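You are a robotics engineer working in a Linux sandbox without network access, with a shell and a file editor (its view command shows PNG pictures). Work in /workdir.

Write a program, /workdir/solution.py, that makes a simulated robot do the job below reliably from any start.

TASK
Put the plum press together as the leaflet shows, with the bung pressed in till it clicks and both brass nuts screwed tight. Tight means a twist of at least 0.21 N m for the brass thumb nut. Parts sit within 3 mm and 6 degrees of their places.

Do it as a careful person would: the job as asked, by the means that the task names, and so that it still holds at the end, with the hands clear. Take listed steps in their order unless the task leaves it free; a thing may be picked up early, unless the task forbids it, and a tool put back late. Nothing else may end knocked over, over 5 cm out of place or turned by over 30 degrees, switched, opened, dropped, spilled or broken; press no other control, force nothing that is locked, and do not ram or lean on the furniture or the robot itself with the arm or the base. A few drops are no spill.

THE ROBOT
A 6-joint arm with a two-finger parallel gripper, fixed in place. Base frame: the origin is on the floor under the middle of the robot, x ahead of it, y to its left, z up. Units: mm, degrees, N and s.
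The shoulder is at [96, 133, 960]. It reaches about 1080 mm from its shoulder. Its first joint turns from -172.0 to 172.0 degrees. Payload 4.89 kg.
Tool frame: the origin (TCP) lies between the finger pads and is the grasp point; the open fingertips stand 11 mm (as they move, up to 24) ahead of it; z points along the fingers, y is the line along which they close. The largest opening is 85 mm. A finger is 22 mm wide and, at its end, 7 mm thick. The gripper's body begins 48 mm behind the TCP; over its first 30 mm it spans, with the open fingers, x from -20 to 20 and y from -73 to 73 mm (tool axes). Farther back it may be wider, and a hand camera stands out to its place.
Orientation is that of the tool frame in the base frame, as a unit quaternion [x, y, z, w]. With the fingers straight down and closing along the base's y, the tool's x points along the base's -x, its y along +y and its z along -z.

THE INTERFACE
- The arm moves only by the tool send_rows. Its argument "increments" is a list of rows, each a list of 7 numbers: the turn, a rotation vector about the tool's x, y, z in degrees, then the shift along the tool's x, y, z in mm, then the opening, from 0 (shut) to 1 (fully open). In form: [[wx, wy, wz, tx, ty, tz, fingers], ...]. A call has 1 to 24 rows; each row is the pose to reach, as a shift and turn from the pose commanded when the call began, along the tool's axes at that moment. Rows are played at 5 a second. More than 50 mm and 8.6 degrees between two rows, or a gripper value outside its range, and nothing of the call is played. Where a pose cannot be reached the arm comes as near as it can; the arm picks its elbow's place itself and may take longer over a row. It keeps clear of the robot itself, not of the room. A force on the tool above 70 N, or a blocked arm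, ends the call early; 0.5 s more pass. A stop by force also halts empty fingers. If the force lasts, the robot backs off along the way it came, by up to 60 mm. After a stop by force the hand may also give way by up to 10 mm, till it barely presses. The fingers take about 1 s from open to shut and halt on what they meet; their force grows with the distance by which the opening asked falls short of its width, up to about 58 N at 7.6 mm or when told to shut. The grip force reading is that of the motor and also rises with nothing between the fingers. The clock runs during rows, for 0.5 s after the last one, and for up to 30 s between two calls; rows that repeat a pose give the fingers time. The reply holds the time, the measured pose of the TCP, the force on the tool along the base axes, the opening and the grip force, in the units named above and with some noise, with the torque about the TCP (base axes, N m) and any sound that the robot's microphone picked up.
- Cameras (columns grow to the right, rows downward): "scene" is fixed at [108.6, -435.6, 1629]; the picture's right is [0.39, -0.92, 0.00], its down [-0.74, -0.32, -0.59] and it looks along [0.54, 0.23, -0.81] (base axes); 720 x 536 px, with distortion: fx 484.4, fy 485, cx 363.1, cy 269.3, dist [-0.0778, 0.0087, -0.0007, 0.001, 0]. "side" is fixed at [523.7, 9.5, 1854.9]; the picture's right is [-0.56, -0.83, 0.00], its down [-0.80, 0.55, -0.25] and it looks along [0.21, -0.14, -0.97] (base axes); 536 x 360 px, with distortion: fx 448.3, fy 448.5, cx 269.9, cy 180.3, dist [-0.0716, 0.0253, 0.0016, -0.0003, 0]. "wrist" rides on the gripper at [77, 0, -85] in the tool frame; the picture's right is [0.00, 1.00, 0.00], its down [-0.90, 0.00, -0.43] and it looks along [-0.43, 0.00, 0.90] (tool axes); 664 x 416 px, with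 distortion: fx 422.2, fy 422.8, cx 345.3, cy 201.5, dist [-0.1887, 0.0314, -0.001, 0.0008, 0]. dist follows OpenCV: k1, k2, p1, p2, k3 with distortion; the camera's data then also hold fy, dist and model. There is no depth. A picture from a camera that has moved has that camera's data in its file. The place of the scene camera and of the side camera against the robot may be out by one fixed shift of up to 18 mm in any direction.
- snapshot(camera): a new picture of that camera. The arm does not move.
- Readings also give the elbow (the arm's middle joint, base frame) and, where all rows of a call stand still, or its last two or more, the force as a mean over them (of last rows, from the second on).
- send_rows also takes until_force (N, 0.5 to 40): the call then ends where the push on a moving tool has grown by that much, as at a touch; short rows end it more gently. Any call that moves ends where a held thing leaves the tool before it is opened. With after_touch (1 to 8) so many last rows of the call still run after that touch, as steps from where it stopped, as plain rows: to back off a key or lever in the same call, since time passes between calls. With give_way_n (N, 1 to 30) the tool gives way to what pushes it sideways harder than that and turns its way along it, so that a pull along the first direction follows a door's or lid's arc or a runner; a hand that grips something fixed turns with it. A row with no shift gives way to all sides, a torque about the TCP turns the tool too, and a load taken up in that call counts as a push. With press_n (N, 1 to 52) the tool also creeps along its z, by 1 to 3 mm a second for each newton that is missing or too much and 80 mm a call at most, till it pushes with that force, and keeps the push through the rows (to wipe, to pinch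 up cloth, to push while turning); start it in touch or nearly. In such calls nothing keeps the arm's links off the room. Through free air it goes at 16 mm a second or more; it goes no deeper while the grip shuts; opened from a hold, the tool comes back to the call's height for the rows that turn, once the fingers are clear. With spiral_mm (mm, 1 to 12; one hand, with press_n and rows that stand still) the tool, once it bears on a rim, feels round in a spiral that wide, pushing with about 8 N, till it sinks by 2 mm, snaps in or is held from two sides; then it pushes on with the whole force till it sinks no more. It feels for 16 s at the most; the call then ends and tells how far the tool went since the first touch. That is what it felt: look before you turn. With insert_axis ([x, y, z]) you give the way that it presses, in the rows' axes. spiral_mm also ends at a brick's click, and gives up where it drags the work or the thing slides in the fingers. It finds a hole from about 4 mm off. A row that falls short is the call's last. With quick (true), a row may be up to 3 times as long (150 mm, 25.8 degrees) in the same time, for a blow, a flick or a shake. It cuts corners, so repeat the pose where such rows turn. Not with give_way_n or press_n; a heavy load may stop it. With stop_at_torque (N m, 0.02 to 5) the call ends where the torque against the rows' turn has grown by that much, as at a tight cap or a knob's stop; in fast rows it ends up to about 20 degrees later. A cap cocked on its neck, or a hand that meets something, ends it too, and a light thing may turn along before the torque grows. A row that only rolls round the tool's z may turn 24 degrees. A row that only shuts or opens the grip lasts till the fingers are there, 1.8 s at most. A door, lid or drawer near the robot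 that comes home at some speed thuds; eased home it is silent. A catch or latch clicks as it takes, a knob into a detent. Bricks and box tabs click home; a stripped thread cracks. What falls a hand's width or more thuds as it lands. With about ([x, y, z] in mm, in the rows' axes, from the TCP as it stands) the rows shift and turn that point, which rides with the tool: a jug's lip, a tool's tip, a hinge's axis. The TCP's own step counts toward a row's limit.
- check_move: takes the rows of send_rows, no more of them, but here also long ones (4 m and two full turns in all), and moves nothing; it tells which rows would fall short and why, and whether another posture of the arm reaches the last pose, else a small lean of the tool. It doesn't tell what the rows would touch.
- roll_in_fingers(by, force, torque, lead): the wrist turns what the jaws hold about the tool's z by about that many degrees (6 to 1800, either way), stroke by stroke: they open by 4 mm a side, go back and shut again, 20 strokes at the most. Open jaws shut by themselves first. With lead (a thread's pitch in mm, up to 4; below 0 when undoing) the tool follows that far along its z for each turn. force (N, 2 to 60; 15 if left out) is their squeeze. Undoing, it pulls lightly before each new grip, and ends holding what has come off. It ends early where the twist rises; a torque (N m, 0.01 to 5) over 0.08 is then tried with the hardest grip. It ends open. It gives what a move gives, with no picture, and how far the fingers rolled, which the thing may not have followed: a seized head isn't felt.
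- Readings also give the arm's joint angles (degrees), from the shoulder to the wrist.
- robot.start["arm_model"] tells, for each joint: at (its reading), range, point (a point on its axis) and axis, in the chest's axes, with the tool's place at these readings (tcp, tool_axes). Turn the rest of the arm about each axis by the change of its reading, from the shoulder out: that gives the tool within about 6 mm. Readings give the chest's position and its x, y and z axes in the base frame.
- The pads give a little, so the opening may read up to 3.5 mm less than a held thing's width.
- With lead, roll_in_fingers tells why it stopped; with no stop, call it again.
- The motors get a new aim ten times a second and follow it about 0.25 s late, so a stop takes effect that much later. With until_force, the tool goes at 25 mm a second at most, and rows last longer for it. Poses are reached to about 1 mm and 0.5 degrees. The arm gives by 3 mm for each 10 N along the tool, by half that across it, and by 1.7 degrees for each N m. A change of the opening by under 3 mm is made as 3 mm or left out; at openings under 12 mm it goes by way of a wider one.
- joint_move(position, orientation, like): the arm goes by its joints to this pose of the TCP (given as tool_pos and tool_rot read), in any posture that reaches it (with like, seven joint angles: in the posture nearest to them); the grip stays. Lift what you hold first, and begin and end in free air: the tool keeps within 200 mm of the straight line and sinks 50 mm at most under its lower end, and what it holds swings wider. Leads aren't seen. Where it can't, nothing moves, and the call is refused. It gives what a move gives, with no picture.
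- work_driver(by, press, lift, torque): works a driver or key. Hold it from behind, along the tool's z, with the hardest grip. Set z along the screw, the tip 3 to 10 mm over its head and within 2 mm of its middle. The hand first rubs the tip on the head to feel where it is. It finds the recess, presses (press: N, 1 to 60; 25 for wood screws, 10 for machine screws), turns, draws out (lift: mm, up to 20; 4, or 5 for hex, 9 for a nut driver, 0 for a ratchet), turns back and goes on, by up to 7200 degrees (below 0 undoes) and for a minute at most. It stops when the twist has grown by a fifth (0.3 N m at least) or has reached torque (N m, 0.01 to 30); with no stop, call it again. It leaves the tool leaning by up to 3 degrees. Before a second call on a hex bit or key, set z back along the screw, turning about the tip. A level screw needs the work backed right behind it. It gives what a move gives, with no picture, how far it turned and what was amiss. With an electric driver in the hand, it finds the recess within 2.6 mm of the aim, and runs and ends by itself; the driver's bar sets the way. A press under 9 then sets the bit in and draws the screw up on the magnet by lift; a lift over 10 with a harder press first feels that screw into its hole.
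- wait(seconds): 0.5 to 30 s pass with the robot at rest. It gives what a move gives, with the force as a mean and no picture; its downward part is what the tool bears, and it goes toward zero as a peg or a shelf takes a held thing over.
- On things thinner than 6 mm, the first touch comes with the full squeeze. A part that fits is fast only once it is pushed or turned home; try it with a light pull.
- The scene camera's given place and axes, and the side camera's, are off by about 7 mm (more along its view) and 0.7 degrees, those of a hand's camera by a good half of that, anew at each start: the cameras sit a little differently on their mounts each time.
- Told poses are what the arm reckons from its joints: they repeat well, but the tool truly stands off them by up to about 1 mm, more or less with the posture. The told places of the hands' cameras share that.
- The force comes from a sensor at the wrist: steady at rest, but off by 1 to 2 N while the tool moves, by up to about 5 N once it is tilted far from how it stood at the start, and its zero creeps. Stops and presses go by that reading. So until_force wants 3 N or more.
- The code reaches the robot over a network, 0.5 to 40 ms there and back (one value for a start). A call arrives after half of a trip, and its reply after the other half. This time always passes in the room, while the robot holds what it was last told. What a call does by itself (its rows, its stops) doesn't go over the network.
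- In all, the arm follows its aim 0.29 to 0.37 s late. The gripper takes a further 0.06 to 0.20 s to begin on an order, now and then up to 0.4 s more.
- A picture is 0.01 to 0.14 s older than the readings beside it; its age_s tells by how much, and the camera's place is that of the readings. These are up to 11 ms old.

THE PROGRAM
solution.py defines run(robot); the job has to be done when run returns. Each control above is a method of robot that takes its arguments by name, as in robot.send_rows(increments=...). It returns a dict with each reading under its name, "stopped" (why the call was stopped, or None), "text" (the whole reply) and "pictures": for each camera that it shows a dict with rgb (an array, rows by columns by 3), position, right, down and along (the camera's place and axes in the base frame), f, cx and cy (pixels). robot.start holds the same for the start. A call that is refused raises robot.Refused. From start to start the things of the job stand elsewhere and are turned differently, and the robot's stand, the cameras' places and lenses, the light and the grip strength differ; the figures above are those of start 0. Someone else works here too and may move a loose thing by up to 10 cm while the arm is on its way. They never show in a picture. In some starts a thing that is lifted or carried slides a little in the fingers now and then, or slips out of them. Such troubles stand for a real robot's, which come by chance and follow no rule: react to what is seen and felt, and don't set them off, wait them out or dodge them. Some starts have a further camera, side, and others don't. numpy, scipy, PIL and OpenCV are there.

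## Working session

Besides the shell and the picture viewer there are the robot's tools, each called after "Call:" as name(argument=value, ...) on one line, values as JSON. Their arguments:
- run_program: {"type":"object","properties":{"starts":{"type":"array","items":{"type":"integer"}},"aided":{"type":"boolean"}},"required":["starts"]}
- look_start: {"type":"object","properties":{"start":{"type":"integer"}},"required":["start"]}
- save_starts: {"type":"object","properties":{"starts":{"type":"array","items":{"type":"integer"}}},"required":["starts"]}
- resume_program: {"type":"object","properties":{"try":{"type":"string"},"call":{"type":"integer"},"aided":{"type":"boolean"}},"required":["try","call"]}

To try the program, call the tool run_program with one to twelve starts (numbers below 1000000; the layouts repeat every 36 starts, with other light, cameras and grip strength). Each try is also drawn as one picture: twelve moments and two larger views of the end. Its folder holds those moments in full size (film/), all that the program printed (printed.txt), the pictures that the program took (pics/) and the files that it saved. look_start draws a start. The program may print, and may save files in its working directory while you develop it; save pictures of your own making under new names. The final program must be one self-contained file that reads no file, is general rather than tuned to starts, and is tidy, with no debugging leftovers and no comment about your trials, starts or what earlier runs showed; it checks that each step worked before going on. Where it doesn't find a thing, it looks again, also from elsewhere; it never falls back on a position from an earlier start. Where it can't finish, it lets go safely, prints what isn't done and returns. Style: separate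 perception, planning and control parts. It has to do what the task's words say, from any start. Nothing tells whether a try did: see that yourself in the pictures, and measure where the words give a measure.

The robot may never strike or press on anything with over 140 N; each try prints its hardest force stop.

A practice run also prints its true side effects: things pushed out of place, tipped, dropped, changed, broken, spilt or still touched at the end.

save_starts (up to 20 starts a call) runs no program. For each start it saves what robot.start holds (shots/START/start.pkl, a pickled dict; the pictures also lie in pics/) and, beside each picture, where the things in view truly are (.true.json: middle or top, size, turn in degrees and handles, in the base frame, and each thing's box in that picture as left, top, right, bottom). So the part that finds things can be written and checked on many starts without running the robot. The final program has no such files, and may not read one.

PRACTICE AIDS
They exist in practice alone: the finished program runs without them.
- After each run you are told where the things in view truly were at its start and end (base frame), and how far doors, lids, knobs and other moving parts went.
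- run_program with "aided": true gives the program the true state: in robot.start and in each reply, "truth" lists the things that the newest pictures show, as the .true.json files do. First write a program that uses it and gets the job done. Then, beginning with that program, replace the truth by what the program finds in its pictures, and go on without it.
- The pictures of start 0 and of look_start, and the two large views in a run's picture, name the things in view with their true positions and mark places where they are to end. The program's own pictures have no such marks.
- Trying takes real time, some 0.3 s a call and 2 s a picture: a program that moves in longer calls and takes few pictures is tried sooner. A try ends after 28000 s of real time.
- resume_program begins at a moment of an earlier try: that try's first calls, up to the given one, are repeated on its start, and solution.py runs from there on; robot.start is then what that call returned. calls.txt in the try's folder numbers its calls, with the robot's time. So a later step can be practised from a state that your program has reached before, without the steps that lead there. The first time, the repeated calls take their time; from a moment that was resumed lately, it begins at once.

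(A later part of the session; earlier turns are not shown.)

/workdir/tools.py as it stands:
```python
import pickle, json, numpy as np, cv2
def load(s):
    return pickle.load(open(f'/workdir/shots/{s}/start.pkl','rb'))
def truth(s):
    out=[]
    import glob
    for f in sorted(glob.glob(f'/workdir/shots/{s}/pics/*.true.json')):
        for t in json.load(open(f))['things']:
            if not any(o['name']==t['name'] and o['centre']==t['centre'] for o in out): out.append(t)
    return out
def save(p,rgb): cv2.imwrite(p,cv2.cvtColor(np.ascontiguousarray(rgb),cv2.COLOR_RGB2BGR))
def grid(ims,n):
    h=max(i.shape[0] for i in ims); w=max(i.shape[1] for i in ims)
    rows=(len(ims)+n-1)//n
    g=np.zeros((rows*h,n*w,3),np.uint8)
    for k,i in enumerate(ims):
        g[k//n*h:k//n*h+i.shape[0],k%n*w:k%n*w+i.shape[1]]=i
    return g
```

```bash
cd /workdir; python3 -c "
from tools import *
for s in list(range(20,38))+[72,73]:
    d=load(s); print(s,d['tool_pos'],list(d['pictures']),d['pictures']['scene']['position'], d['chest position'])
    for t in truth(s):
        if 'stave' not in t['name']: print('   ',t['name'],t['centre'],t['yaw'],t['tilt'],t['foot_top_z'])
    st=[t for t in truth(s) if 'stave' in t['name']]
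    print('   staves',len(st),set(t['yaw'] for t in st), set(t['tilt'] for t in st))
"
```

```text
20 [305.8, -517.4, 1095.0] ['scene', 'wrist', 'side'] [1015.3  810.7 1595.3] [0.0, -0.0, 960.0]
    plum press pan [734.0, -336.0, 823.0] 44.0 0 [740.0, 906.0]
    press hoop [1017.0, -98.0, 764.0] 61.0 0 [756.0, 773.0]
    press piston [911.0, 73.0, 797.0] 88.0 0 [756.0, 838.0]
    press yoke [544.0, -502.0, 812.0] -135.0 0 [760.0, 864.0]
    press handle [484.0, -470.0, 764.0] -135.0 0 [756.0, 772.0]
    brass thumb nut [416.0, -343.0, 748.0] -170.0 0 [740.0, 756.0]
   staves 10 {-134.0} {0}
21 [628.1, 25.0, 1016.6] ['scene', 'wrist', 'side'] [ 859.2  595.8 1563. ] [0.0, 0.1, 960.0]
    plum press pan [751.0, -204.0, 823.0] -31.0 0 [740.0, 906.0]
    press hoop [1044.0, 88.0, 762.0] -69.0 13 [737.0, 786.0]
    press piston [904.0, 139.0, 797.0] 126.0 0 [756.0, 838.0]
    press yoke [545.0, -360.0, 812.0] -135.0 0 [760.0, 864.0]
    press handle [492.0, -307.0, 764.0] -135.0 0 [756.0, 772.0]
    brass thumb nut [580.0, -127.0, 748.0] 122.0 0 [740.0, 756.0]
   staves 10 {-135.0} {0}
22 [552.1, -143.4, 1074.3] ['scene', 'wrist', 'side'] [ 661.5  359.4 1627.1] [-0.0, 0.1, 959.9]
    plum press pan [712.0, -387.0, 823.0] 41.0 0 [740.0, 906.0]
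    press hoop [1058.0, -130.0, 761.0] 109.0 13 [737.0, 786.0]
    press piston [910.0, -70.0, 797.0] 114.0 0 [756.0, 838.0]
    press yoke [545.0, -573.0, 812.0] -135.0 0 [760.0, 864.0]
    press handle [492.0, -520.0, 764.0] -135.0 0 [756.0, 772.0]
    brass thumb nut [572.0, -269.0, 748.0] 158.0 0 [740.0, 756.0]
   staves 10 {-139.0} {0}
23 [290.2, -472.5, 1033.8] ['scene', 'wrist', 'side'] [ 803.3  859.7 1610.7] [-0.1, -0.1, 960.0]
    plum press pan [639.0, -280.0, 823.0] -8.0 0 [740.0, 906.0]
    press hoop [939.0, -54.0, 764.0] 74.0 0 [756.0, 773.0]
    press piston [846.0, 80.0, 797.0] -75.0 0 [756.0, 838.0]
    press yoke [439.0, -467.0, 812.0] -135.0 0 [760.0, 864.0]
    press handle [485.0, -487.0, 748.0] -133.0 0 [740.0, 756.0]
    brass thumb nut [489.0, -158.0, 748.0] 55.0 0 [740.0, 756.0]
   staves 10 {-135.0} {0}
24 [366.0, 306.5, 1056.1] ['scene', 'wrist', 'side'] [1124.3  598.6 1512.4] [0.0, 0.1, 959.9]
    plum press pan [755.0, -175.0, 823.0] -123.0 0 [740.0, 906.0]
    press hoop [1062.0, 122.0, 764.0] 132.0 15 [740.0, 788.0]
    press piston [890.0, 181.0, 797.0] -139.0 0 [756.0, 838.0]
    press yoke [544.0, -361.0, 812.0] -135.0 0 [760.0, 864.0]
    press handle [563.0, -420.0, 748.0] 51.0 0 [740.0, 756.0]
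    brass thumb nut [472.0, -164.0, 748.0] 49.0 0 [740.0, 756.0]
   staves 10 {-138.0} {0}
25 [531.7, -273.5, 1024.5] ['scene', 'wrist', 'side'] [ 869.9  624.9 1433.6] [-0.1, -0.0, 960.0]
    plum press pan [687.0, -252.0, 823.0] -57.0 0 [740.0, 906.0]
    press hoop [1033.0, 16.0, 764.0] 78.0 15 [734.0, 794.0]
    press piston [912.0, 108.0, 797.0] 165.0 0 [756.0, 838.0]
    press yoke [504.0, -462.0, 812.0] -135.0 0 [760.0, 864.0]
    press handle [451.0, -409.0, 764.0] -135.0 0 [756.0, 772.0]
    brass thumb nut [489.0, -289.0, 764.0] -21.0 0 [756.0, 772.0]
   staves 10 {-135.0} {0}
26 [580.8, -107.0, 1035.8] ['scene', 'wrist', 'side'] [1120.   395.1 1518.1] [-0.0, -0.0, 960.1]
    plum press pan [749.0, -239.0, 823.0] -43.0 0 [740.0, 906.0]
    press hoop [1105.0, -112.0, 764.0] 11.0 0 [756.0, 773.0]
    press piston [951.0, 46.0, 797.0] 168.0 0 [756.0, 838.0]
    press yoke [617.0, -531.0, 812.0] -138.0 0 [760.0, 864.0]
    press handle [567.0, -476.0, 764.0] -138.0 0 [756.0, 772.0]
    brass thumb nut [522.0, -307.0, 748.0] -114.0 0 [740.0, 756.0]
   staves 10 {-140.0} {0}
27 [378.5, -450.4, 1049.1] ['scene', 'wrist', 'side'] [ 949.9  539.3 1923.3] [-0.0, -0.1, 960.1]
    plum press pan [657.0, -285.0, 823.0] 63.0 0 [740.0, 906.0]
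    press hoop [1060.0, -124.0, 758.0] -45.0 10 [737.0, 780.0]
    press piston [886.0, 77.0, 797.0] 81.0 0 [756.0, 838.0]
    press yoke [507.0, -551.0, 812.0] -129.0 0 [760.0, 864.0]
    press handle [448.0, -504.0, 764.0] -129.0 0 [756.0, 772.0]
    brass thumb nut [411.0, -351.0, 753.0] -128.0 90 [734.0, 772.0]
   staves 10 {-135.0} {0}
28 [411.3, -374.5, 1045.9] ['scene', 'wrist', 'side'] [1224.3  889.3 1573.6] [-0.0, 0.2, 960.1]
    plum press pan [738.0, -138.0, 823.0] -133.0 0 [740.0, 906.0]
    press hoop [1063.0, 97.0, 764.0] -12.0 0 [756.0, 773.0]
    press piston [973.0, 202.0, 797.0] -45.0 0 [756.0, 838.0]
    press yoke [580.0, -396.0, 812.0] -135.0 0 [760.0, 864.0]
    press handle [605.0, -293.0, 764.0] -137.0 0 [756.0, 772.0]
    brass thumb nut [573.0, -231.0, 764.0] 90.0 0 [756.0, 772.0]
   staves 10 {-137.0} {0}
29 [614.4, 152.1, 1084.6] ['scene', 'wrist', 'side'] [ 958.3  430.4 1515.5] [-0.1, -0.1, 960.0]
    plum press pan [581.0, -298.0, 823.0] -32.0 0 [740.0, 906.0]
    press hoop [945.0, -42.0, 763.0] -158.0 14 [735.0, 790.0]
    press piston [740.0, 2.0, 797.0] -6.0 0 [756.0, 838.0]
    press yoke [439.0, -537.0, 812.0] -135.0 0 [760.0, 864.0]
    press handle [386.0, -484.0, 764.0] -135.0 0 [756.0, 772.0]
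    brass thumb nut [385.0, -314.0, 748.0] 133.0 0 [740.0, 756.0]
   staves 10 {-133.0} {0}
30 [549.8, -107.7, 1097.3] ['scene', 'wrist', 'side'] [ 735.   437.3 1522.1] [-0.1, 0.1, 959.9]
    plum press pan [575.0, -285.0, 823.0] -132.0 0 [740.0, 906.0]
    press hoop [863.0, -31.0, 764.0] 113.0 0 [756.0, 773.0]
    press piston [823.0, 107.0, 790.0] 47.0 20 [739.0, 842.0]
    press yoke [411.0, -503.0, 812.0] -131.0 0 [760.0, 864.0]
    press handle [355.0, -454.0, 764.0] -131.0 0 [756.0, 772.0]
    brass thumb nut [379.0, -301.0, 752.0] 18.0 46 [733.0, 771.0]
   staves 10 {-135.0} {0}
31 [557.7, -39.0, 1062.7] ['scene', 'wrist', 'side'] [ 759.7  656.6 1903.5] [-0.2, 0.1, 960.1]
    plum press pan [762.0, -272.0, 823.0] 134.0 0 [740.0, 906.0]
    press hoop [1015.0, -39.0, 764.0] -94.0 0 [756.0, 773.0]
    press piston [906.0, 108.0, 797.0] -105.0 0 [756.0, 838.0]
    press yoke [550.0, -454.0, 812.0] -123.0 0 [760.0, 864.0]
    press handle [523.0, -404.0, 764.0] -132.0 0 [756.0, 772.0]
    brass thumb nut [506.0, -292.0, 764.0] -150.0 0 [756.0, 772.0]
   staves 10 {-135.0} {0}
32 [592.1, -218.0, 1010.8] ['scene', 'wrist', 'side'] [ 715.2  506.4 1443.3] [0.1, -0.0, 959.8]
    plum press pan [675.0, -303.0, 823.0] -146.0 0 [740.0, 906.0]
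    press hoop [1046.0, -94.0, 764.0] 177.0 0 [756.0, 773.0]
    press piston [898.0, -3.0, 797.0] -162.0 0 [756.0, 838.0]
    press yoke [545.0, -573.0, 812.0] -135.0 0 [760.0, 864.0]
    press handle [535.0, -455.0, 764.0] -131.0 0 [756.0, 772.0]
    brass thumb nut [441.0, -505.0, 764.0] -160.0 0 [756.0, 772.0]
   staves 10 {-135.0} {0}
33 [576.5, -146.0, 1081.3] ['scene', 'wrist', 'side'] [ 772.4  472.8 1584.4] [-0.0, 0.1, 960.0]
    plum press pan [687.0, -317.0, 823.0] 62.0 0 [740.0, 906.0]
    press hoop [1020.0, -67.0, 759.0] 175.0 11 [739.0, 780.0]
    press piston [843.0, 23.0, 797.0] -135.0 0 [756.0, 838.0]
    press yoke [474.0, -502.0, 812.0] -135.0 0 [760.0, 864.0]
    press handle [552.0, -491.0, 748.0] 46.0 0 [740.0, 756.0]
    brass thumb nut [333.0, -353.0, 748.0] 75.0 0 [740.0, 756.0]
   staves 10 {-135.0} {0}
34 [642.4, 52.3, 1096.7] ['scene', 'wrist', 'side'] [ 149.2 -643.9 1346.2] [0.0, 0.0, 959.8]
    plum press pan [697.0, -215.0, 823.0] -45.0 0 [740.0, 906.0]
    press hoop [1060.0, -3.0, 763.0] -133.0 14 [734.0, 792.0]
    press piston [1013.0, 127.0, 792.0] 107.0 24 [734.0, 850.0]
    press yoke [544.0, -431.0, 812.0] -135.0 0 [760.0, 864.0]
    press handle [522.0, -366.0, 764.0] 49.0 0 [756.0, 772.0]
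    brass thumb nut [587.0, -116.0, 748.0] -157.0 0 [740.0, 756.0]
   staves 10 {-135.0} {0}
35 [639.3, -82.9, 1083.0] ['scene', 'wrist', 'side'] [1013.4  836.  1639.9] [-0.1, -0.1, 959.9]
    plum press pan [720.0, -297.0, 823.0] 57.0 0 [740.0, 906.0]
    press hoop [1035.0, -17.0, 760.0] 27.0 11 [736.0, 783.0]
    press piston [892.0, 36.0, 797.0] 28.0 0 [756.0, 838.0]
    press yoke [509.0, -467.0, 812.0] -135.0 0 [760.0, 864.0]
    press handle [456.0, -414.0, 764.0] -135.0 0 [756.0, 772.0]
    brass thumb nut [509.0, -274.0, 753.0] -41.0 90 [734.0, 772.0]
   staves 10 {-128.0} {0}
36 [543.4, 136.9, 1043.7] ['scene', 'wrist', 'side'] [1136.6  824.8 1686.2] [-0.2, -0.0, 960.0]
    plum press pan [694.0, -182.0, 823.0] -130.0 0 [740.0, 906.0]
    press hoop [1055.0, 19.0, 763.0] -148.0 14 [736.0, 790.0]
    press piston [922.0, 134.0, 797.0] -47.0 0 [756.0, 838.0]
    press yoke [545.0, -431.0, 812.0] -135.0 0 [760.0, 864.0]
    press handle [528.0, -375.0, 764.0] 44.0 0 [756.0, 772.0]
    brass thumb nut [457.0, -278.0, 764.0] 130.0 0 [756.0, 772.0]
   staves 10 {-130.0} {0}
37 [619.3, -59.4, 1085.1] ['scene', 'wrist', 'side'] [1315.7  515.2 1859.4] [-0.0, 0.1, 959.9]
    plum press pan [754.0, -306.0, 823.0] 147.0 0 [740.0, 906.0]
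    press hoop [1078.0, -52.0, 764.0] 169.0 0 [756.0, 773.0]
    press piston [978.0, 90.0, 792.0] 77.0 26 [733.0, 851.0]
    press yoke [580.0, -537.0, 812.0] -135.0 0 [760.0, 864.0]
    press handle [527.0, -484.0, 764.0] -135.0 0 [756.0, 772.0]
    brass thumb nut [564.0, -335.0, 752.0] -28.0 49 [733.0, 772.0]
   staves 10 {-135.0} {0}
72 [326.1, -311.5, 1047.5] ['scene', 'wrist', 'side'] [ 867.5  837.1 1769.6] [0.2, 0.0, 960.0]
    plum press pan [694.0, -182.0, 823.0] -130.0 0 [740.0, 906.0]
    press hoop [1055.0, 19.0, 763.0] -148.0 14 [736.0, 790.0]
    press piston [922.0, 134.0, 797.0] -47.0 0 [756.0, 838.0]
    press yoke [545.0, -431.0, 812.0] -135.0 0 [760.0, 864.0]
    press handle [528.0, -375.0, 764.0] 44.0 0 [756.0, 772.0]
    brass thumb nut [457.0, -278.0, 764.0] 130.0 0 [756.0, 772.0]
   staves 10 {-130.0} {0}
73 [518.5, 212.5, 1028.2] ['scene', 'wrist', 'side'] [   1.8  -80.6 1638.9] [-0.0, -0.1, 960.0]
    plum press pan [754.0, -306.0, 823.0] 147.0 0 [740.0, 906.0]
    press hoop [1078.0, -51.0, 764.0] 169.0 0 [756.0, 773.0]
    press piston [978.0, 90.0, 792.0] 77.0 26 [733.0, 851.0]
    press yoke [580.0, -537.0, 812.0] -135.0 0 [760.0, 864.0]
    press handle [527.0, -484.0, 764.0] -135.0 0 [756.0, 772.0]
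    brass thumb nut [564.0, -335.0, 752.0] -28.0 49 [733.0, 772.0]
   staves 10 {-135.0} {0}
```

```bash
cd /workdir; cat >> tools.py <<'EOF'
def proj(cam,P):
    P=np.atleast_2d(np.asarray(P,float))-np.asarray(cam['position'])
    x=P@np.asarray(cam['right']); y=P@np.asarray(cam['down']); z=P@np.asarray(cam['along'])
    x=x/z;y=y/z; k1,k2,p1,p2,k3=cam['dist']; r2=x*x+y*y
    f=1+k1*r2+k2*r2*r2+k3*r2**3
    xd=x*f+2*p1*x*y+p2*(r2+2*x*x); yd=y*f+p1*(r2+2*y*y)+2*p2*x*y
    return np.stack([cam['f']*xd+cam['cx'],cam['fy']*yd+cam['cy']],1)
def ortho(cam,c,yaw,w,h,z,s=1.0):
    a=np.radians(yaw); u=np.array([np.cos(a),np.sin(a),0]); v=np.array([np.sin(a),-np.cos(a),0])
    X,Y=np.meshgrid((np.arange(int(w*s))/s-w/2),(np.arange(int(h*s))/s-h/2))
    P=np.array([c[0],c[1],z])+X[...,None]*u+Y[...,None]*v
    uv=proj(cam,P.reshape(-1,3)).reshape(X.shape+(2,)).astype(np.float32)
    return cv2.remap(cam['rgb'],uv[...,0],uv[...,1],cv2.INTER_CUBIC)
EOF
python3 -c "
from tools import *
for g in range(0,36,12):
    ims=[]
    for s in range(g,g+12):
        d=load(s); pan=[t for t in truth(s) if 'pan' in t['name']][0]['centre']
        im=ortho(d['pictures']['side'],pan,-135,1000,520,750,0.7)
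        cv2.putText(im,str(s),(5,25),0,0.9,(255,0,255),2)
        ims.append(im)
    save(f'tmp/g{g}.png',grid(ims,3))
"
```

```text
(no output)
```

View /workdir/tmp/g0.png

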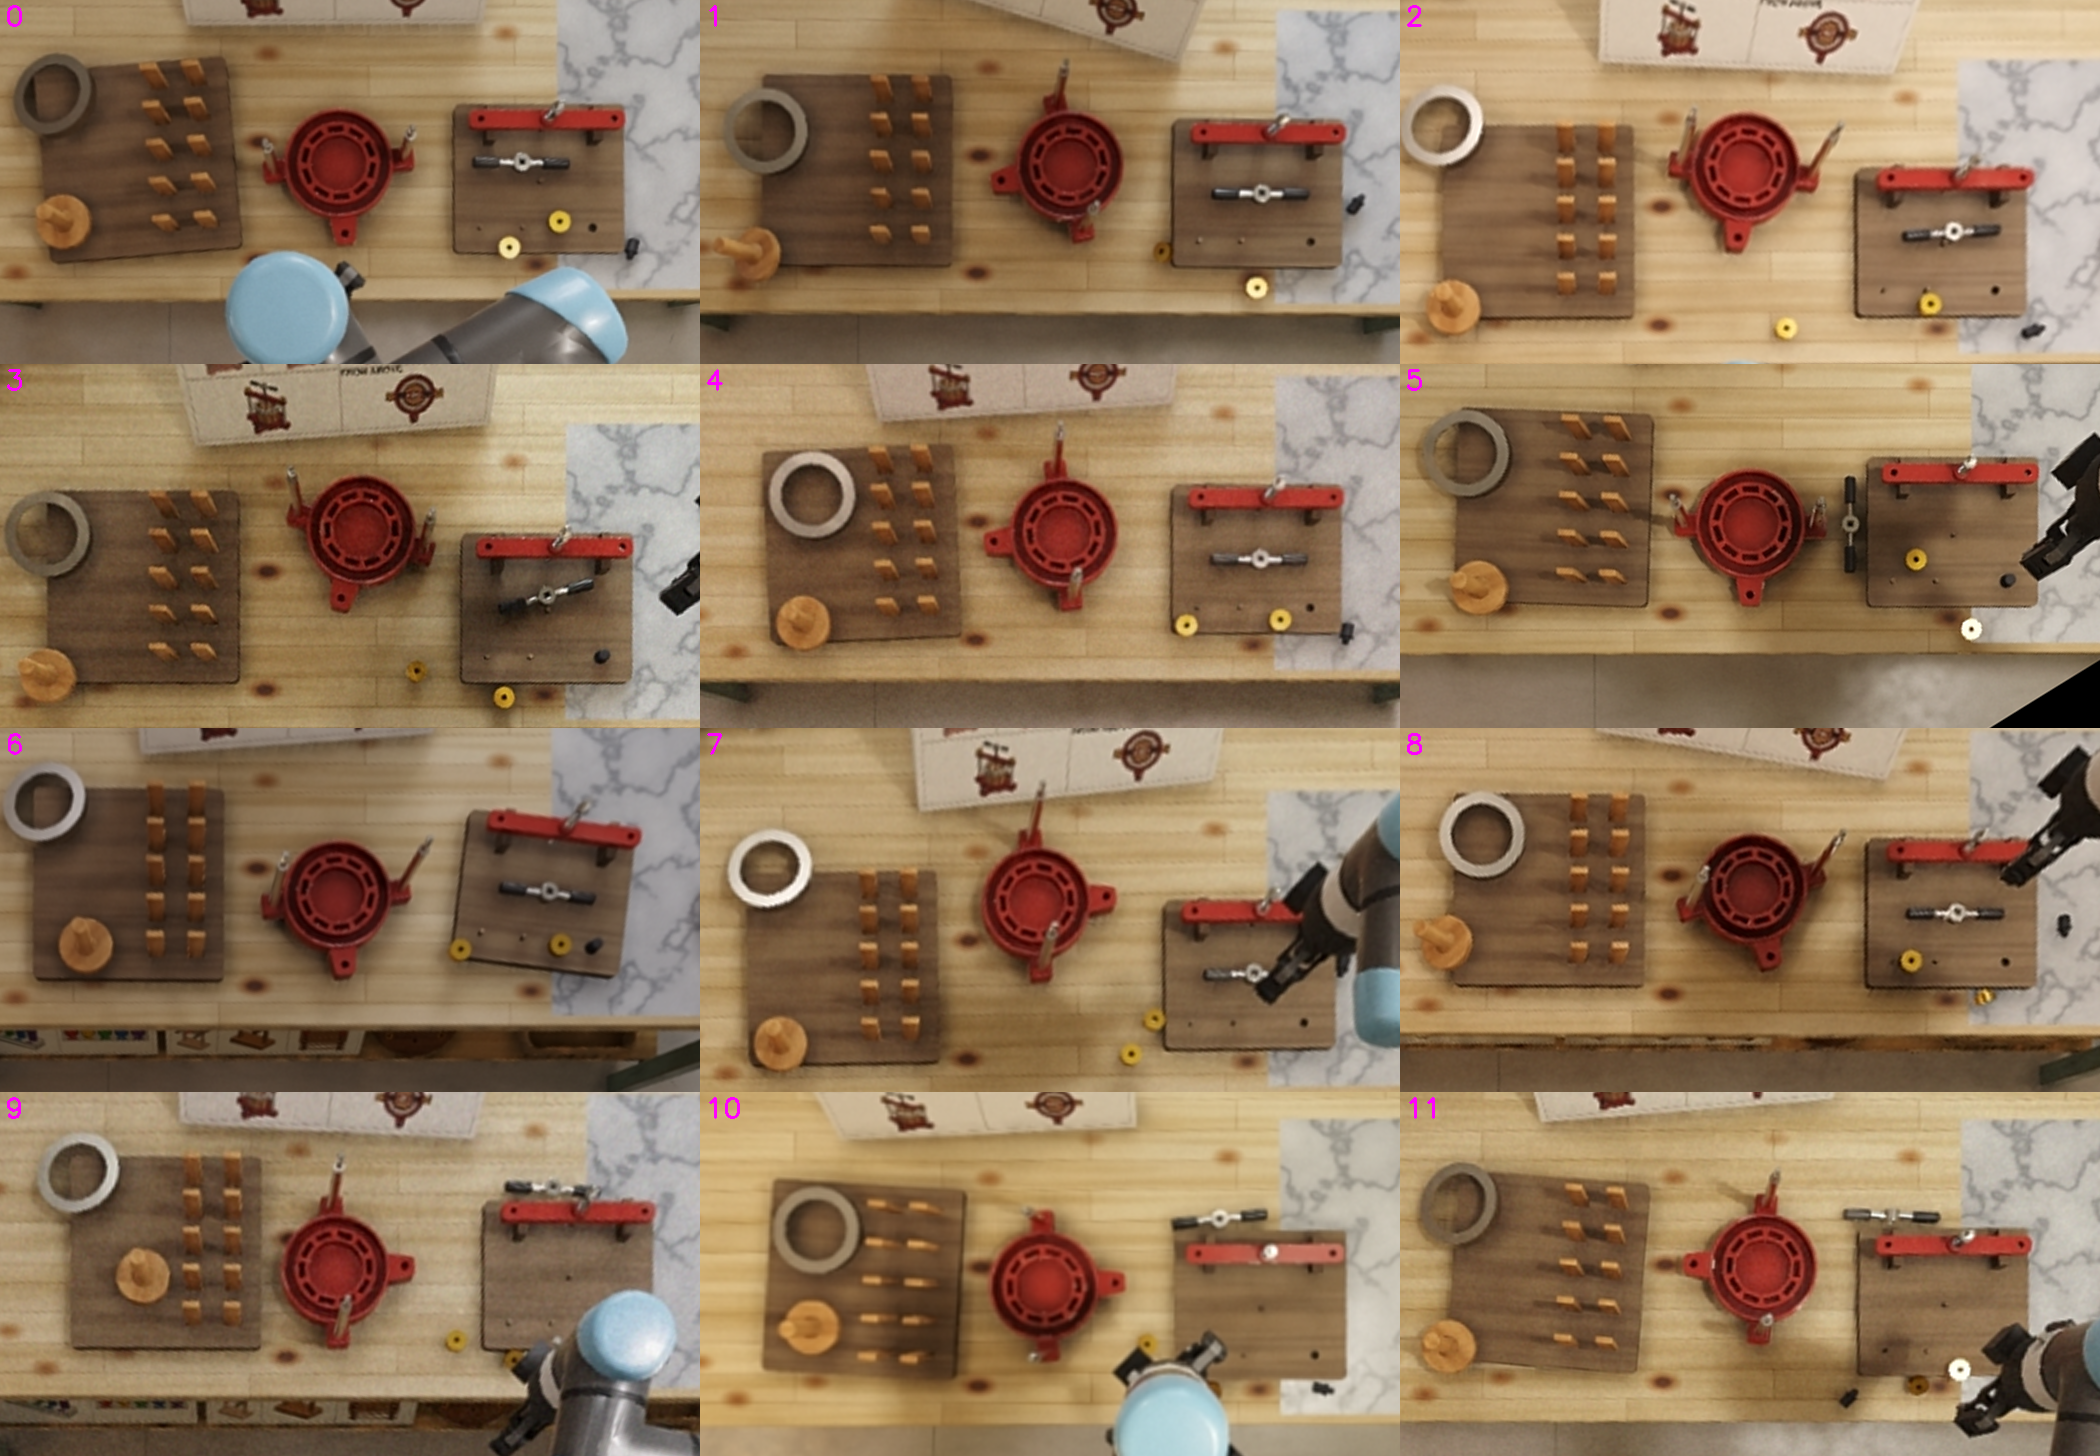

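View /workdir/tmp/g12.png

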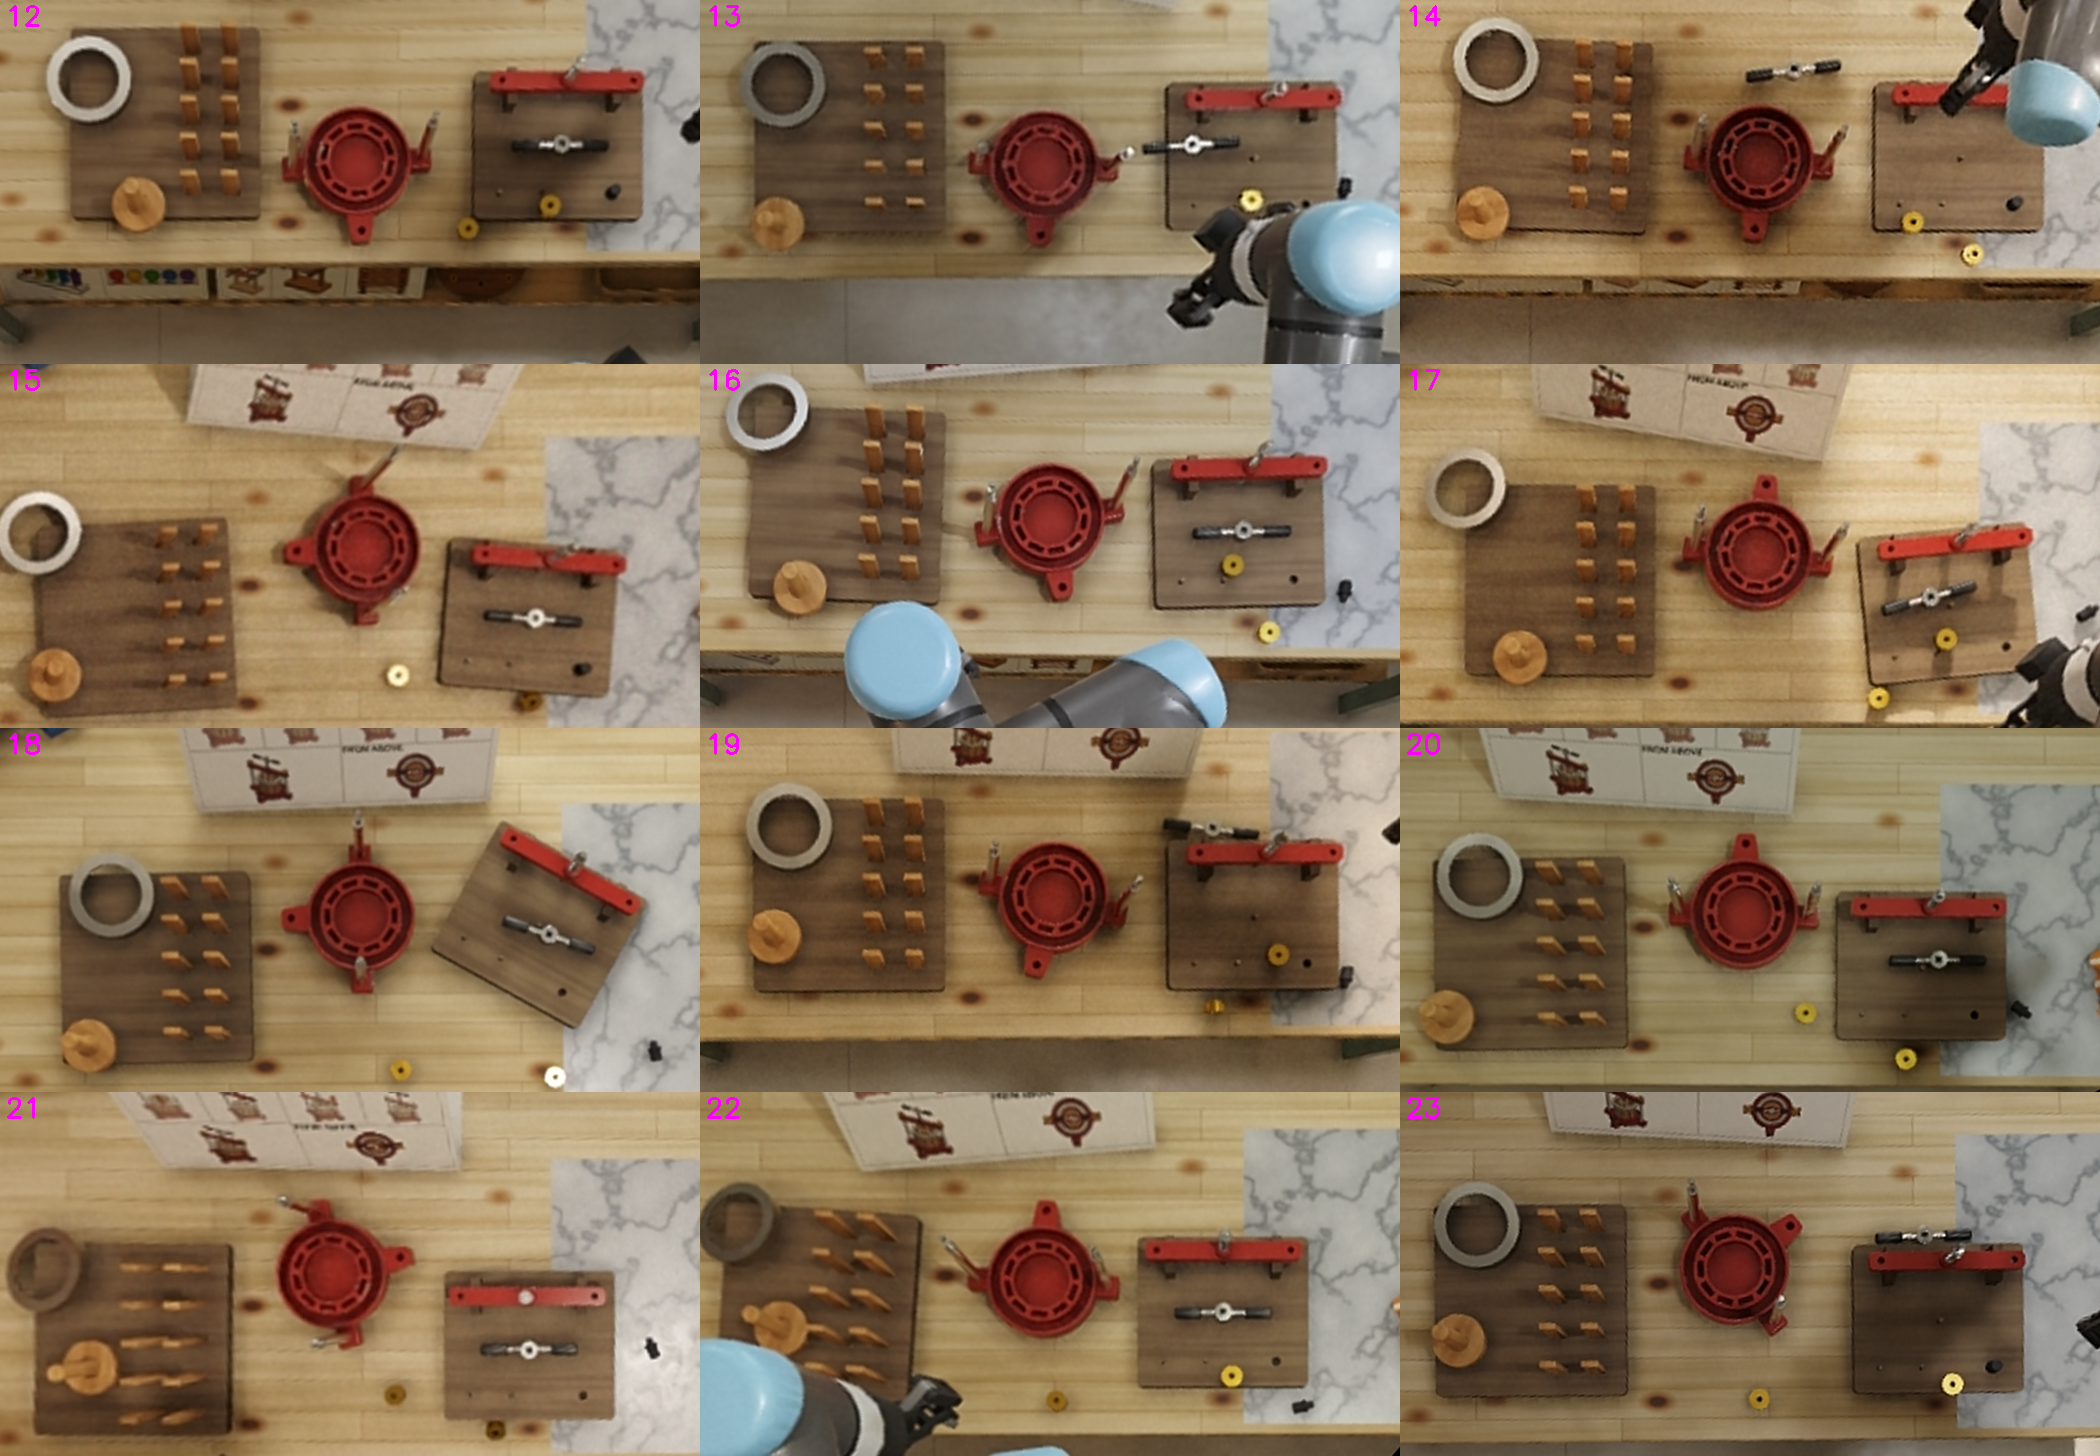

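View /workdir/tmp/g24.png

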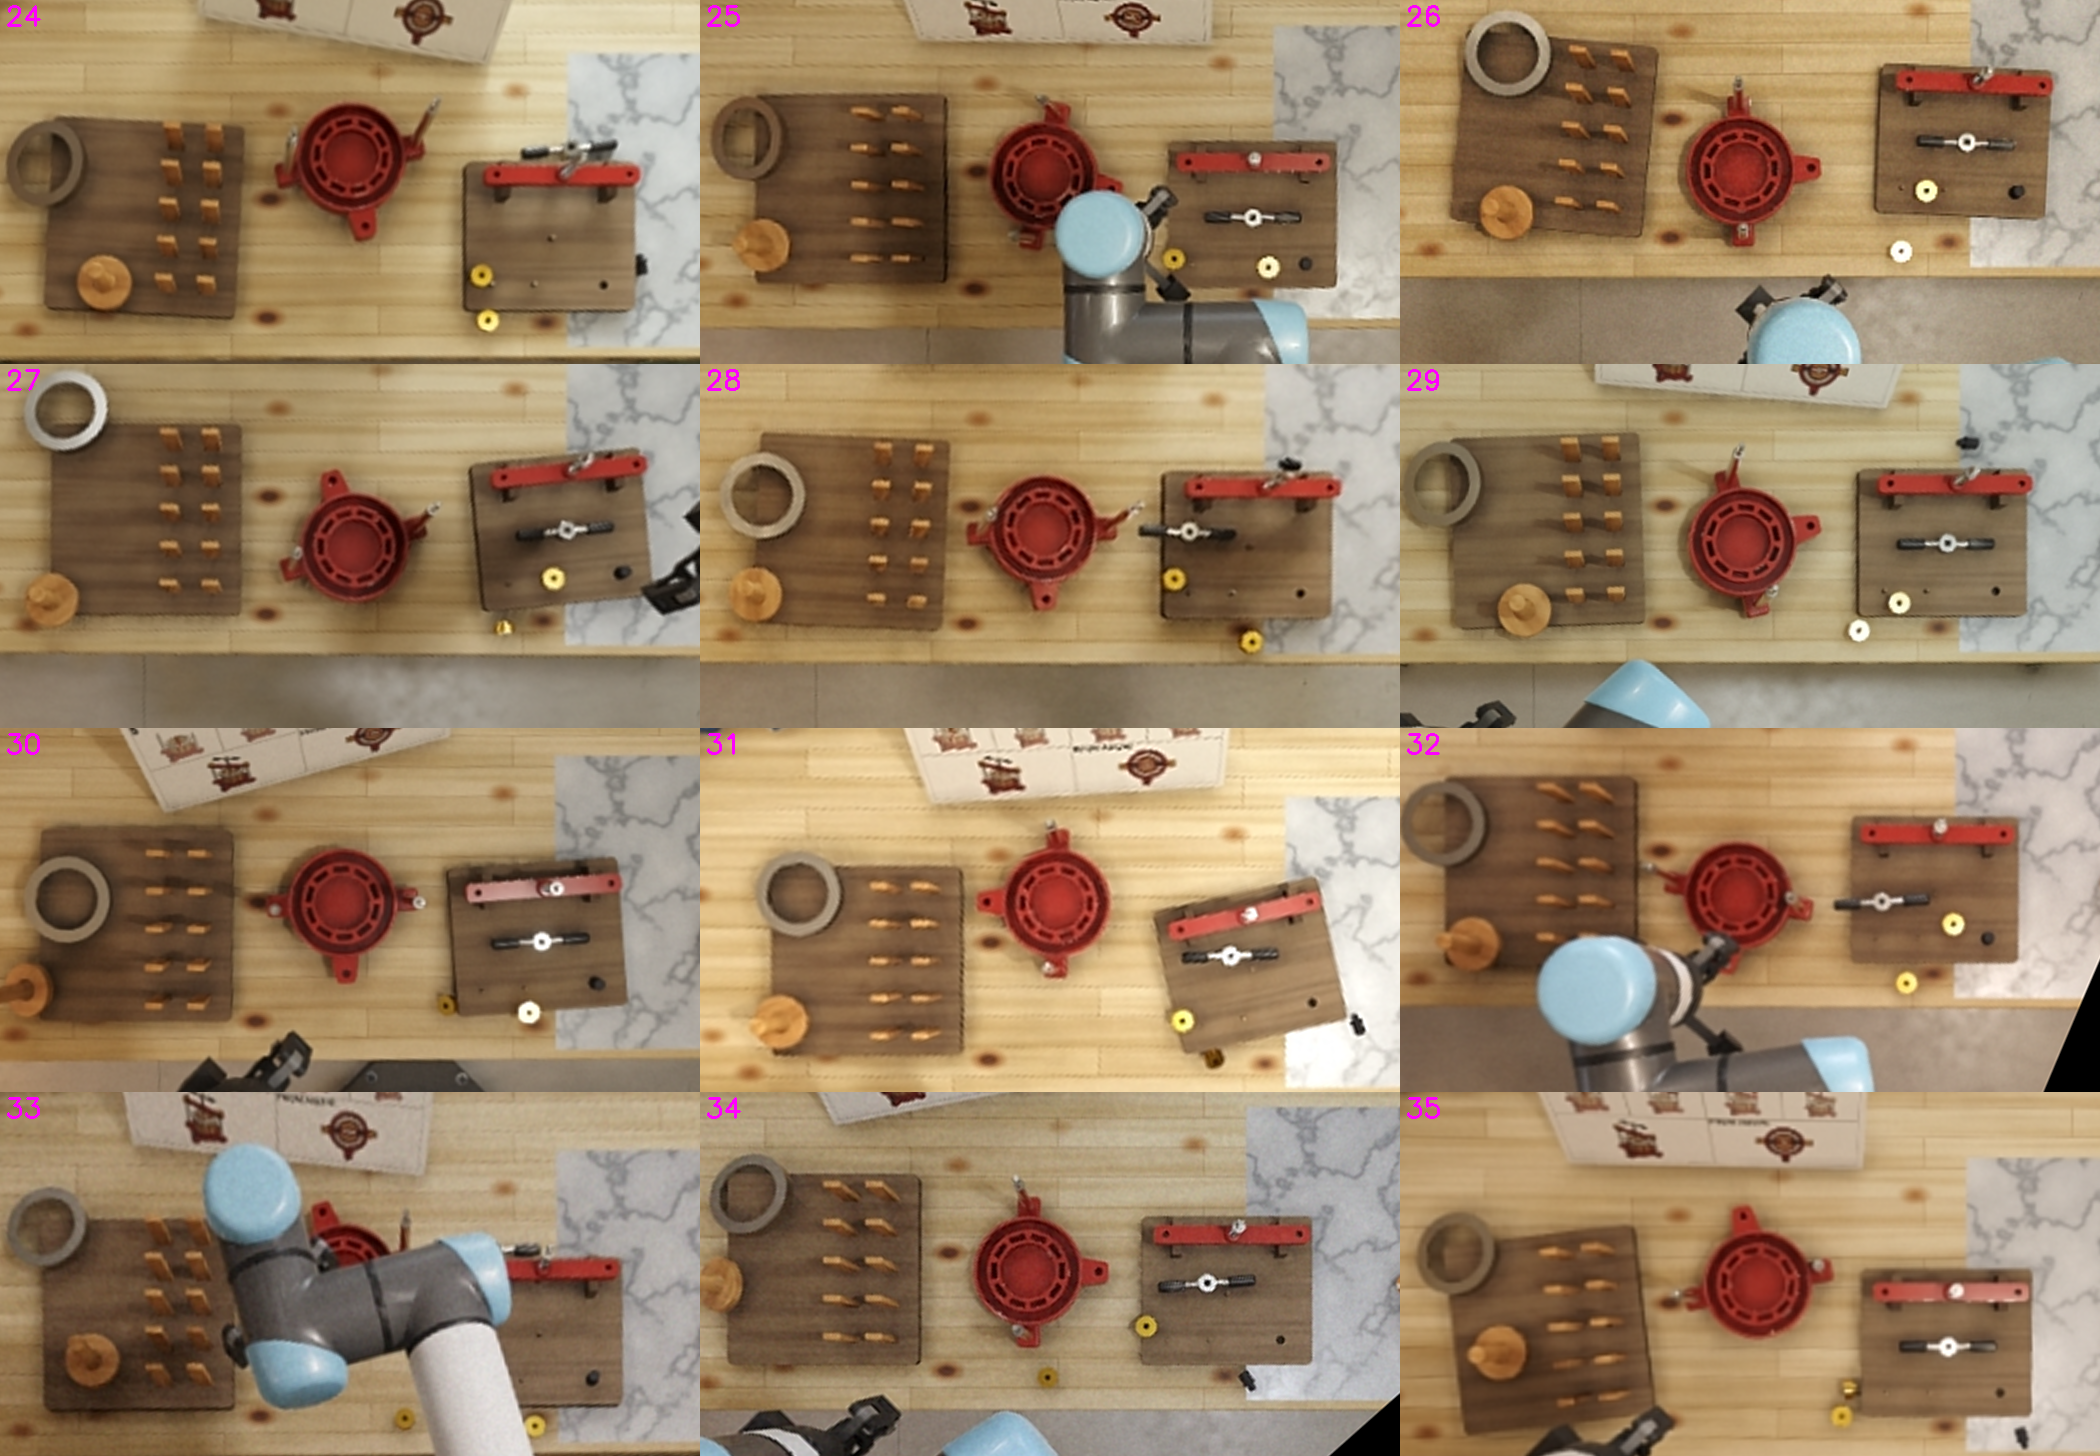

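```bash
cd /workdir; cat > base.py <<'EOF'
import numpy as np, cv2, pickle
from scipy.spatial.transform import Rotation as Rot
def unit(v):
    v=np.asarray(v,float); return v/np.linalg.norm(v)
def down(yaw):
    """tool straight down, its x (the camera's side) pointing to yaw"""
    a=np.radians(yaw); x=np.array([np.cos(a),np.sin(a),0]); z=np.array([0,0,-1.])
    return np.column_stack([x,np.cross(z,x),z])
def rot(axis,deg): return Rot.from_rotvec(unit(axis)*np.radians(deg)).as_matrix()
CAM=np.array([77,0,-85.]); CAMA=unit([-0.43,0,0.90])
def cam_pose(target,yaw,pitch,dist):
    """camera looks at target, heading yaw, pitch below the horizontal"""
    R=down(yaw+180)
    R=R@rot([0,1,0],0)
    cur=np.degrees(np.arcsin(-(R@CAMA)[2]))
    h=np.array([np.cos(np.radians(yaw)),np.sin(np.radians(yaw)),0])
    ax=np.cross([0,0,1],h)
    R=rot(ax,pitch-cur)@R
    c=np.asarray(target,float)-dist*(R@CAMA)
    return c-R@CAM,R
class Arm:
    def __init__(s,robot):
        s.r=robot; s.last=robot.start; s.sync(); s.g=s.last['gripper_width']/85.3; s.g=min(1,s.g); s.n=0
    def sync(s):
        s.p=np.array(s.last['tool_pos'],float); s.R=Rot.from_quat(s.last['tool_rot']).as_matrix()
    def rows(s,poses,**kw):
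        rows=[]
        for p,R,g in poses:
            rows.append([float(v) for v in list(np.degrees(Rot.from_matrix(s.R.T@R).as_rotvec()))+list(s.R.T@(p-s.p))+[g]])
        s.last=s.r.send_rows(increments=rows,**kw)
        s.p,s.R,s.g=poses[-1]
        if s.last['stopped']: print('STOP',s.last['stopped']); s.sync()
        return s.last
    def move(s,p=None,R=None,g=None,step=45,astep=8,**kw):
        p=s.p if p is None else np.asarray(p,float); R=s.R if R is None else R; g=s.g if g is None else g
        rv=Rot.from_matrix(R@s.R.T).as_rotvec()
        n=max(1,int(np.ceil(max(np.linalg.norm(p-s.p)/step,np.degrees(np.linalg.norm(rv))/astep))))
        p0,R0=s.p,s.R
        poses=[(p0+(p-p0)*k/n,Rot.from_rotvec(rv*k/n).as_matrix()@R0,g) for k in range(1,n+1)]
        for i in range(0,n,24):
            s.rows(poses[i:i+24],**kw)
            if s.last['stopped']: break
        return s.last
    def snap(s,name,cam='wrist'):
        r=s.r.snapshot(camera=cam); c=r['pictures'][cam]
        c=dict(c); c['tool_pos']=r.get('tool_pos'); c['tool_rot']=r.get('tool_rot'); c['truth']=r.get('truth')
        pickle.dump(c,open(f'{name}.pkl','wb'))
        return c
EOF
cat > exp1.py <<'EOF'
def run(robot):
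    a=Arm(robot)
    L=np.array([900,-400,900.])
    r=a.move(*cam_pose(L,-45,40,420)); print(r['text']); print(r.keys(), list(r.get('pictures',{})))
    a.snap('l0')
    u=np.array([.707,.707,0]); up=np.array([.707*.6,-.707*.6,.8])
    k=1
    for dv in (70,-30):
      for du in (130,0,-130):
        r=a.move(*cam_pose(L+u*du+up*dv,-45,40,270)); print(r['tool_pos'],a.p)
        a.snap(f'l{k}'); k+=1
    print(robot.snapshot(camera='scene')['text'])
EOF
cat base.py exp1.py > solution.py
```

```text
(no output)
```

Call:
run_program(starts=[0], aided=true)

```text
start 0: the program ran to its end; ended at 12 s after 15 calls; force stops 0; side effects: none; picture: runs/004_start0/film.png
truly, at the start (base frame, mm): plum press pan middle [694.0, -183.0, 823.0], turned -130.0 degrees; press stave middle [812.0, 33.0, 786.0], turned -130.0 degrees; press stave middle [776.0, -9.0, 786.0], turned -130.0 degrees; press stave middle [850.0, 1.0, 786.0], turned -130.0 degrees; press stave middle [814.0, -42.0, 786.0], turned -130.0 degrees; press stave middle [888.0, -32.0, 786.0], turned -130.0 degrees; press stave middle [853.0, -74.0, 786.0], turned -130.0 degrees; press stave middle [926.0, -64.0, 786.0], turned -130.0 degrees; press stave middle [891.0, -106.0, 786.0], turned -130.0 degrees; press stave middle [965.0, -96.0, 786.0], turned -130.0 degrees; press stave middle [929.0, -138.0, 786.0], turned -130.0 degrees; press hoop middle [1055.0, 18.0, 763.0], turned -148.0 degrees; press piston middle [922.0, 134.0, 797.0], turned -47.0 degrees; press yoke middle [544.0, -431.0, 812.0], turned -135.0 degrees; press handle middle [528.0, -375.0, 764.0], turned 44.0 degrees; brass thumb nut middle [457.0, -279.0, 764.0], turned 130.0 degrees
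truly, at the end (base frame, mm): plum press pan middle [694.0, -183.0, 823.0], turned -130.0 degrees; press stave middle [812.0, 33.0, 786.0], turned -130.0 degrees; press stave middle [776.0, -9.0, 786.0], turned -130.0 degrees; press stave middle [850.0, 1.0, 786.0], turned -130.0 degrees; press stave middle [814.0, -42.0, 786.0], turned -130.0 degrees; press stave middle [888.0, -32.0, 786.0], turned -130.0 degrees; press stave middle [853.0, -74.0, 786.0], turned -130.0 degrees; press stave middle [926.0, -64.0, 786.0], turned -130.0 degrees; press stave middle [891.0, -106.0, 786.0], turned -130.0 degrees; press stave middle [965.0, -96.0, 786.0], turned -130.0 degrees; press stave middle [929.0, -138.0, 786.0], turned -130.0 degrees; press hoop middle [1055.0, 18.0, 763.0], turned -148.0 degrees; press piston middle [922.0, 134.0, 797.0], turned -47.0 degrees; press yoke middle [544.0, -431.0, 812.0], turned -135.0 degrees; press handle middle [528.0, -375.0, 764.0], turned 44.0 degrees; brass thumb nut middle [457.0, -279.0, 764.0], turned 130.0 degrees
t: 2.4
tool_pos: [747.2, -247.1, 1124.7]
tool_rot: [0.375, 0.902, -0.081, 0.196]
force: [-0.2, -0.3, -0.3]
torque: [-0.02, -0.05, 0.01]
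gripper_width: 85.2
gripper_force: 0.0
joint angles: [-28.0, 20.2, 0.0, 77.7, 121.4, 97.0, 15.7]
elbow: [193.0, -63.1, 1359.1]
joints allow a turn about the tool's z of: [160.0, -190.0]
chest position: [0.0, 0.1, 960.0]
chest axes: [[1.0, -0.0001, 0.0], [0.0001, 1.0, 0.0], [0.0, 0.0, 1.0]]
dict_keys(['stopped', 'text', 't', 'tool_pos', 'tool_rot', 'force', 'torque', 'gripper_width', 'gripper_force', 'joint angles', 'elbow', "joints allow a turn about the tool's z of", 'chest position', 'chest axes', 'truth', 'pictures']) []
[949.3, -265.2, 1084.4] [ 949.80031094 -265.98031094 1084.06852745]
[857.1, -357.8, 1084.4] [ 857.89031094 -357.89031094 1084.06852745]
[765.6, -449.9, 1084.8] [ 765.98031094 -449.80031094 1084.06852745]
[906.7, -223.3, 1004.6] [ 907.38031094 -223.56031094 1004.06852745]
[815.7, -315.5, 1003.9] [ 815.47031094 -315.47031094 1004.06852745]
[723.2, -407.7, 1004.5] [ 723.56031094 -407.38031094 1004.06852745]
taken
```

```bash
cd /workdir; ls -R runs/004_start0 | head -60; cat runs/004_start0/calls.txt | cut -c1-200; python3 -c "
from tools import *
ims=[pickle.load(open(f'runs/004_start0/l{k}.pkl','rb'))['rgb'] for k in range(7)]
save('tmp/a.png',grid(ims[1:],3)); save('tmp/b.png',cv2.resize(ims[0],None,fx=2,fy=2,interpolation=cv2.INTER_CUBIC))"
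```

```text
runs/004_start0:
calls.txt
film
film.png
l0.pkl
l1.pkl
l2.pkl
l3.pkl
l4.pkl
l5.pkl
l6.pkl
pics
printed.txt
solution.py

runs/004_start0/film:
00_0s.png
01_0s.png
02_5s.png
03_5s.png
04_5s.png
05_12s.png
06_12s.png
07_12s.png
08_12s.png
09_12s.png
10_12s.png
11_12s.png

runs/004_start0/pics:
000_scene.json
000_scene.png
000_side.json
000_side.png
000_wrist.json
000_wrist.png
002_wrist.json
002_wrist.png
004_wrist.json
004_wrist.png
007_wrist.json
007_wrist.png
009_wrist.json
009_wrist.png
011_wrist.json
011_wrist.png
013_wrist.json
013_wrist.png
016_wrist.json
016_wrist.png
017_scene.json
017_scene.png
1 2.4 s send_rows
2 2.4 s snapshot
3 4.1 s send_rows
4 4.2 s snapshot
5 5.5 s send_rows
6 5.5 s snapshot
7 6.8 s send_rows
8 6.8 s snapshot
9 8.9 s send_rows
10 8.9 s snapshot
11 10.2 s send_rows
12 10.3 s snapshot
13 11.7 s send_rows
14 11.7 s snapshot
15 11.8 s snapshot
```

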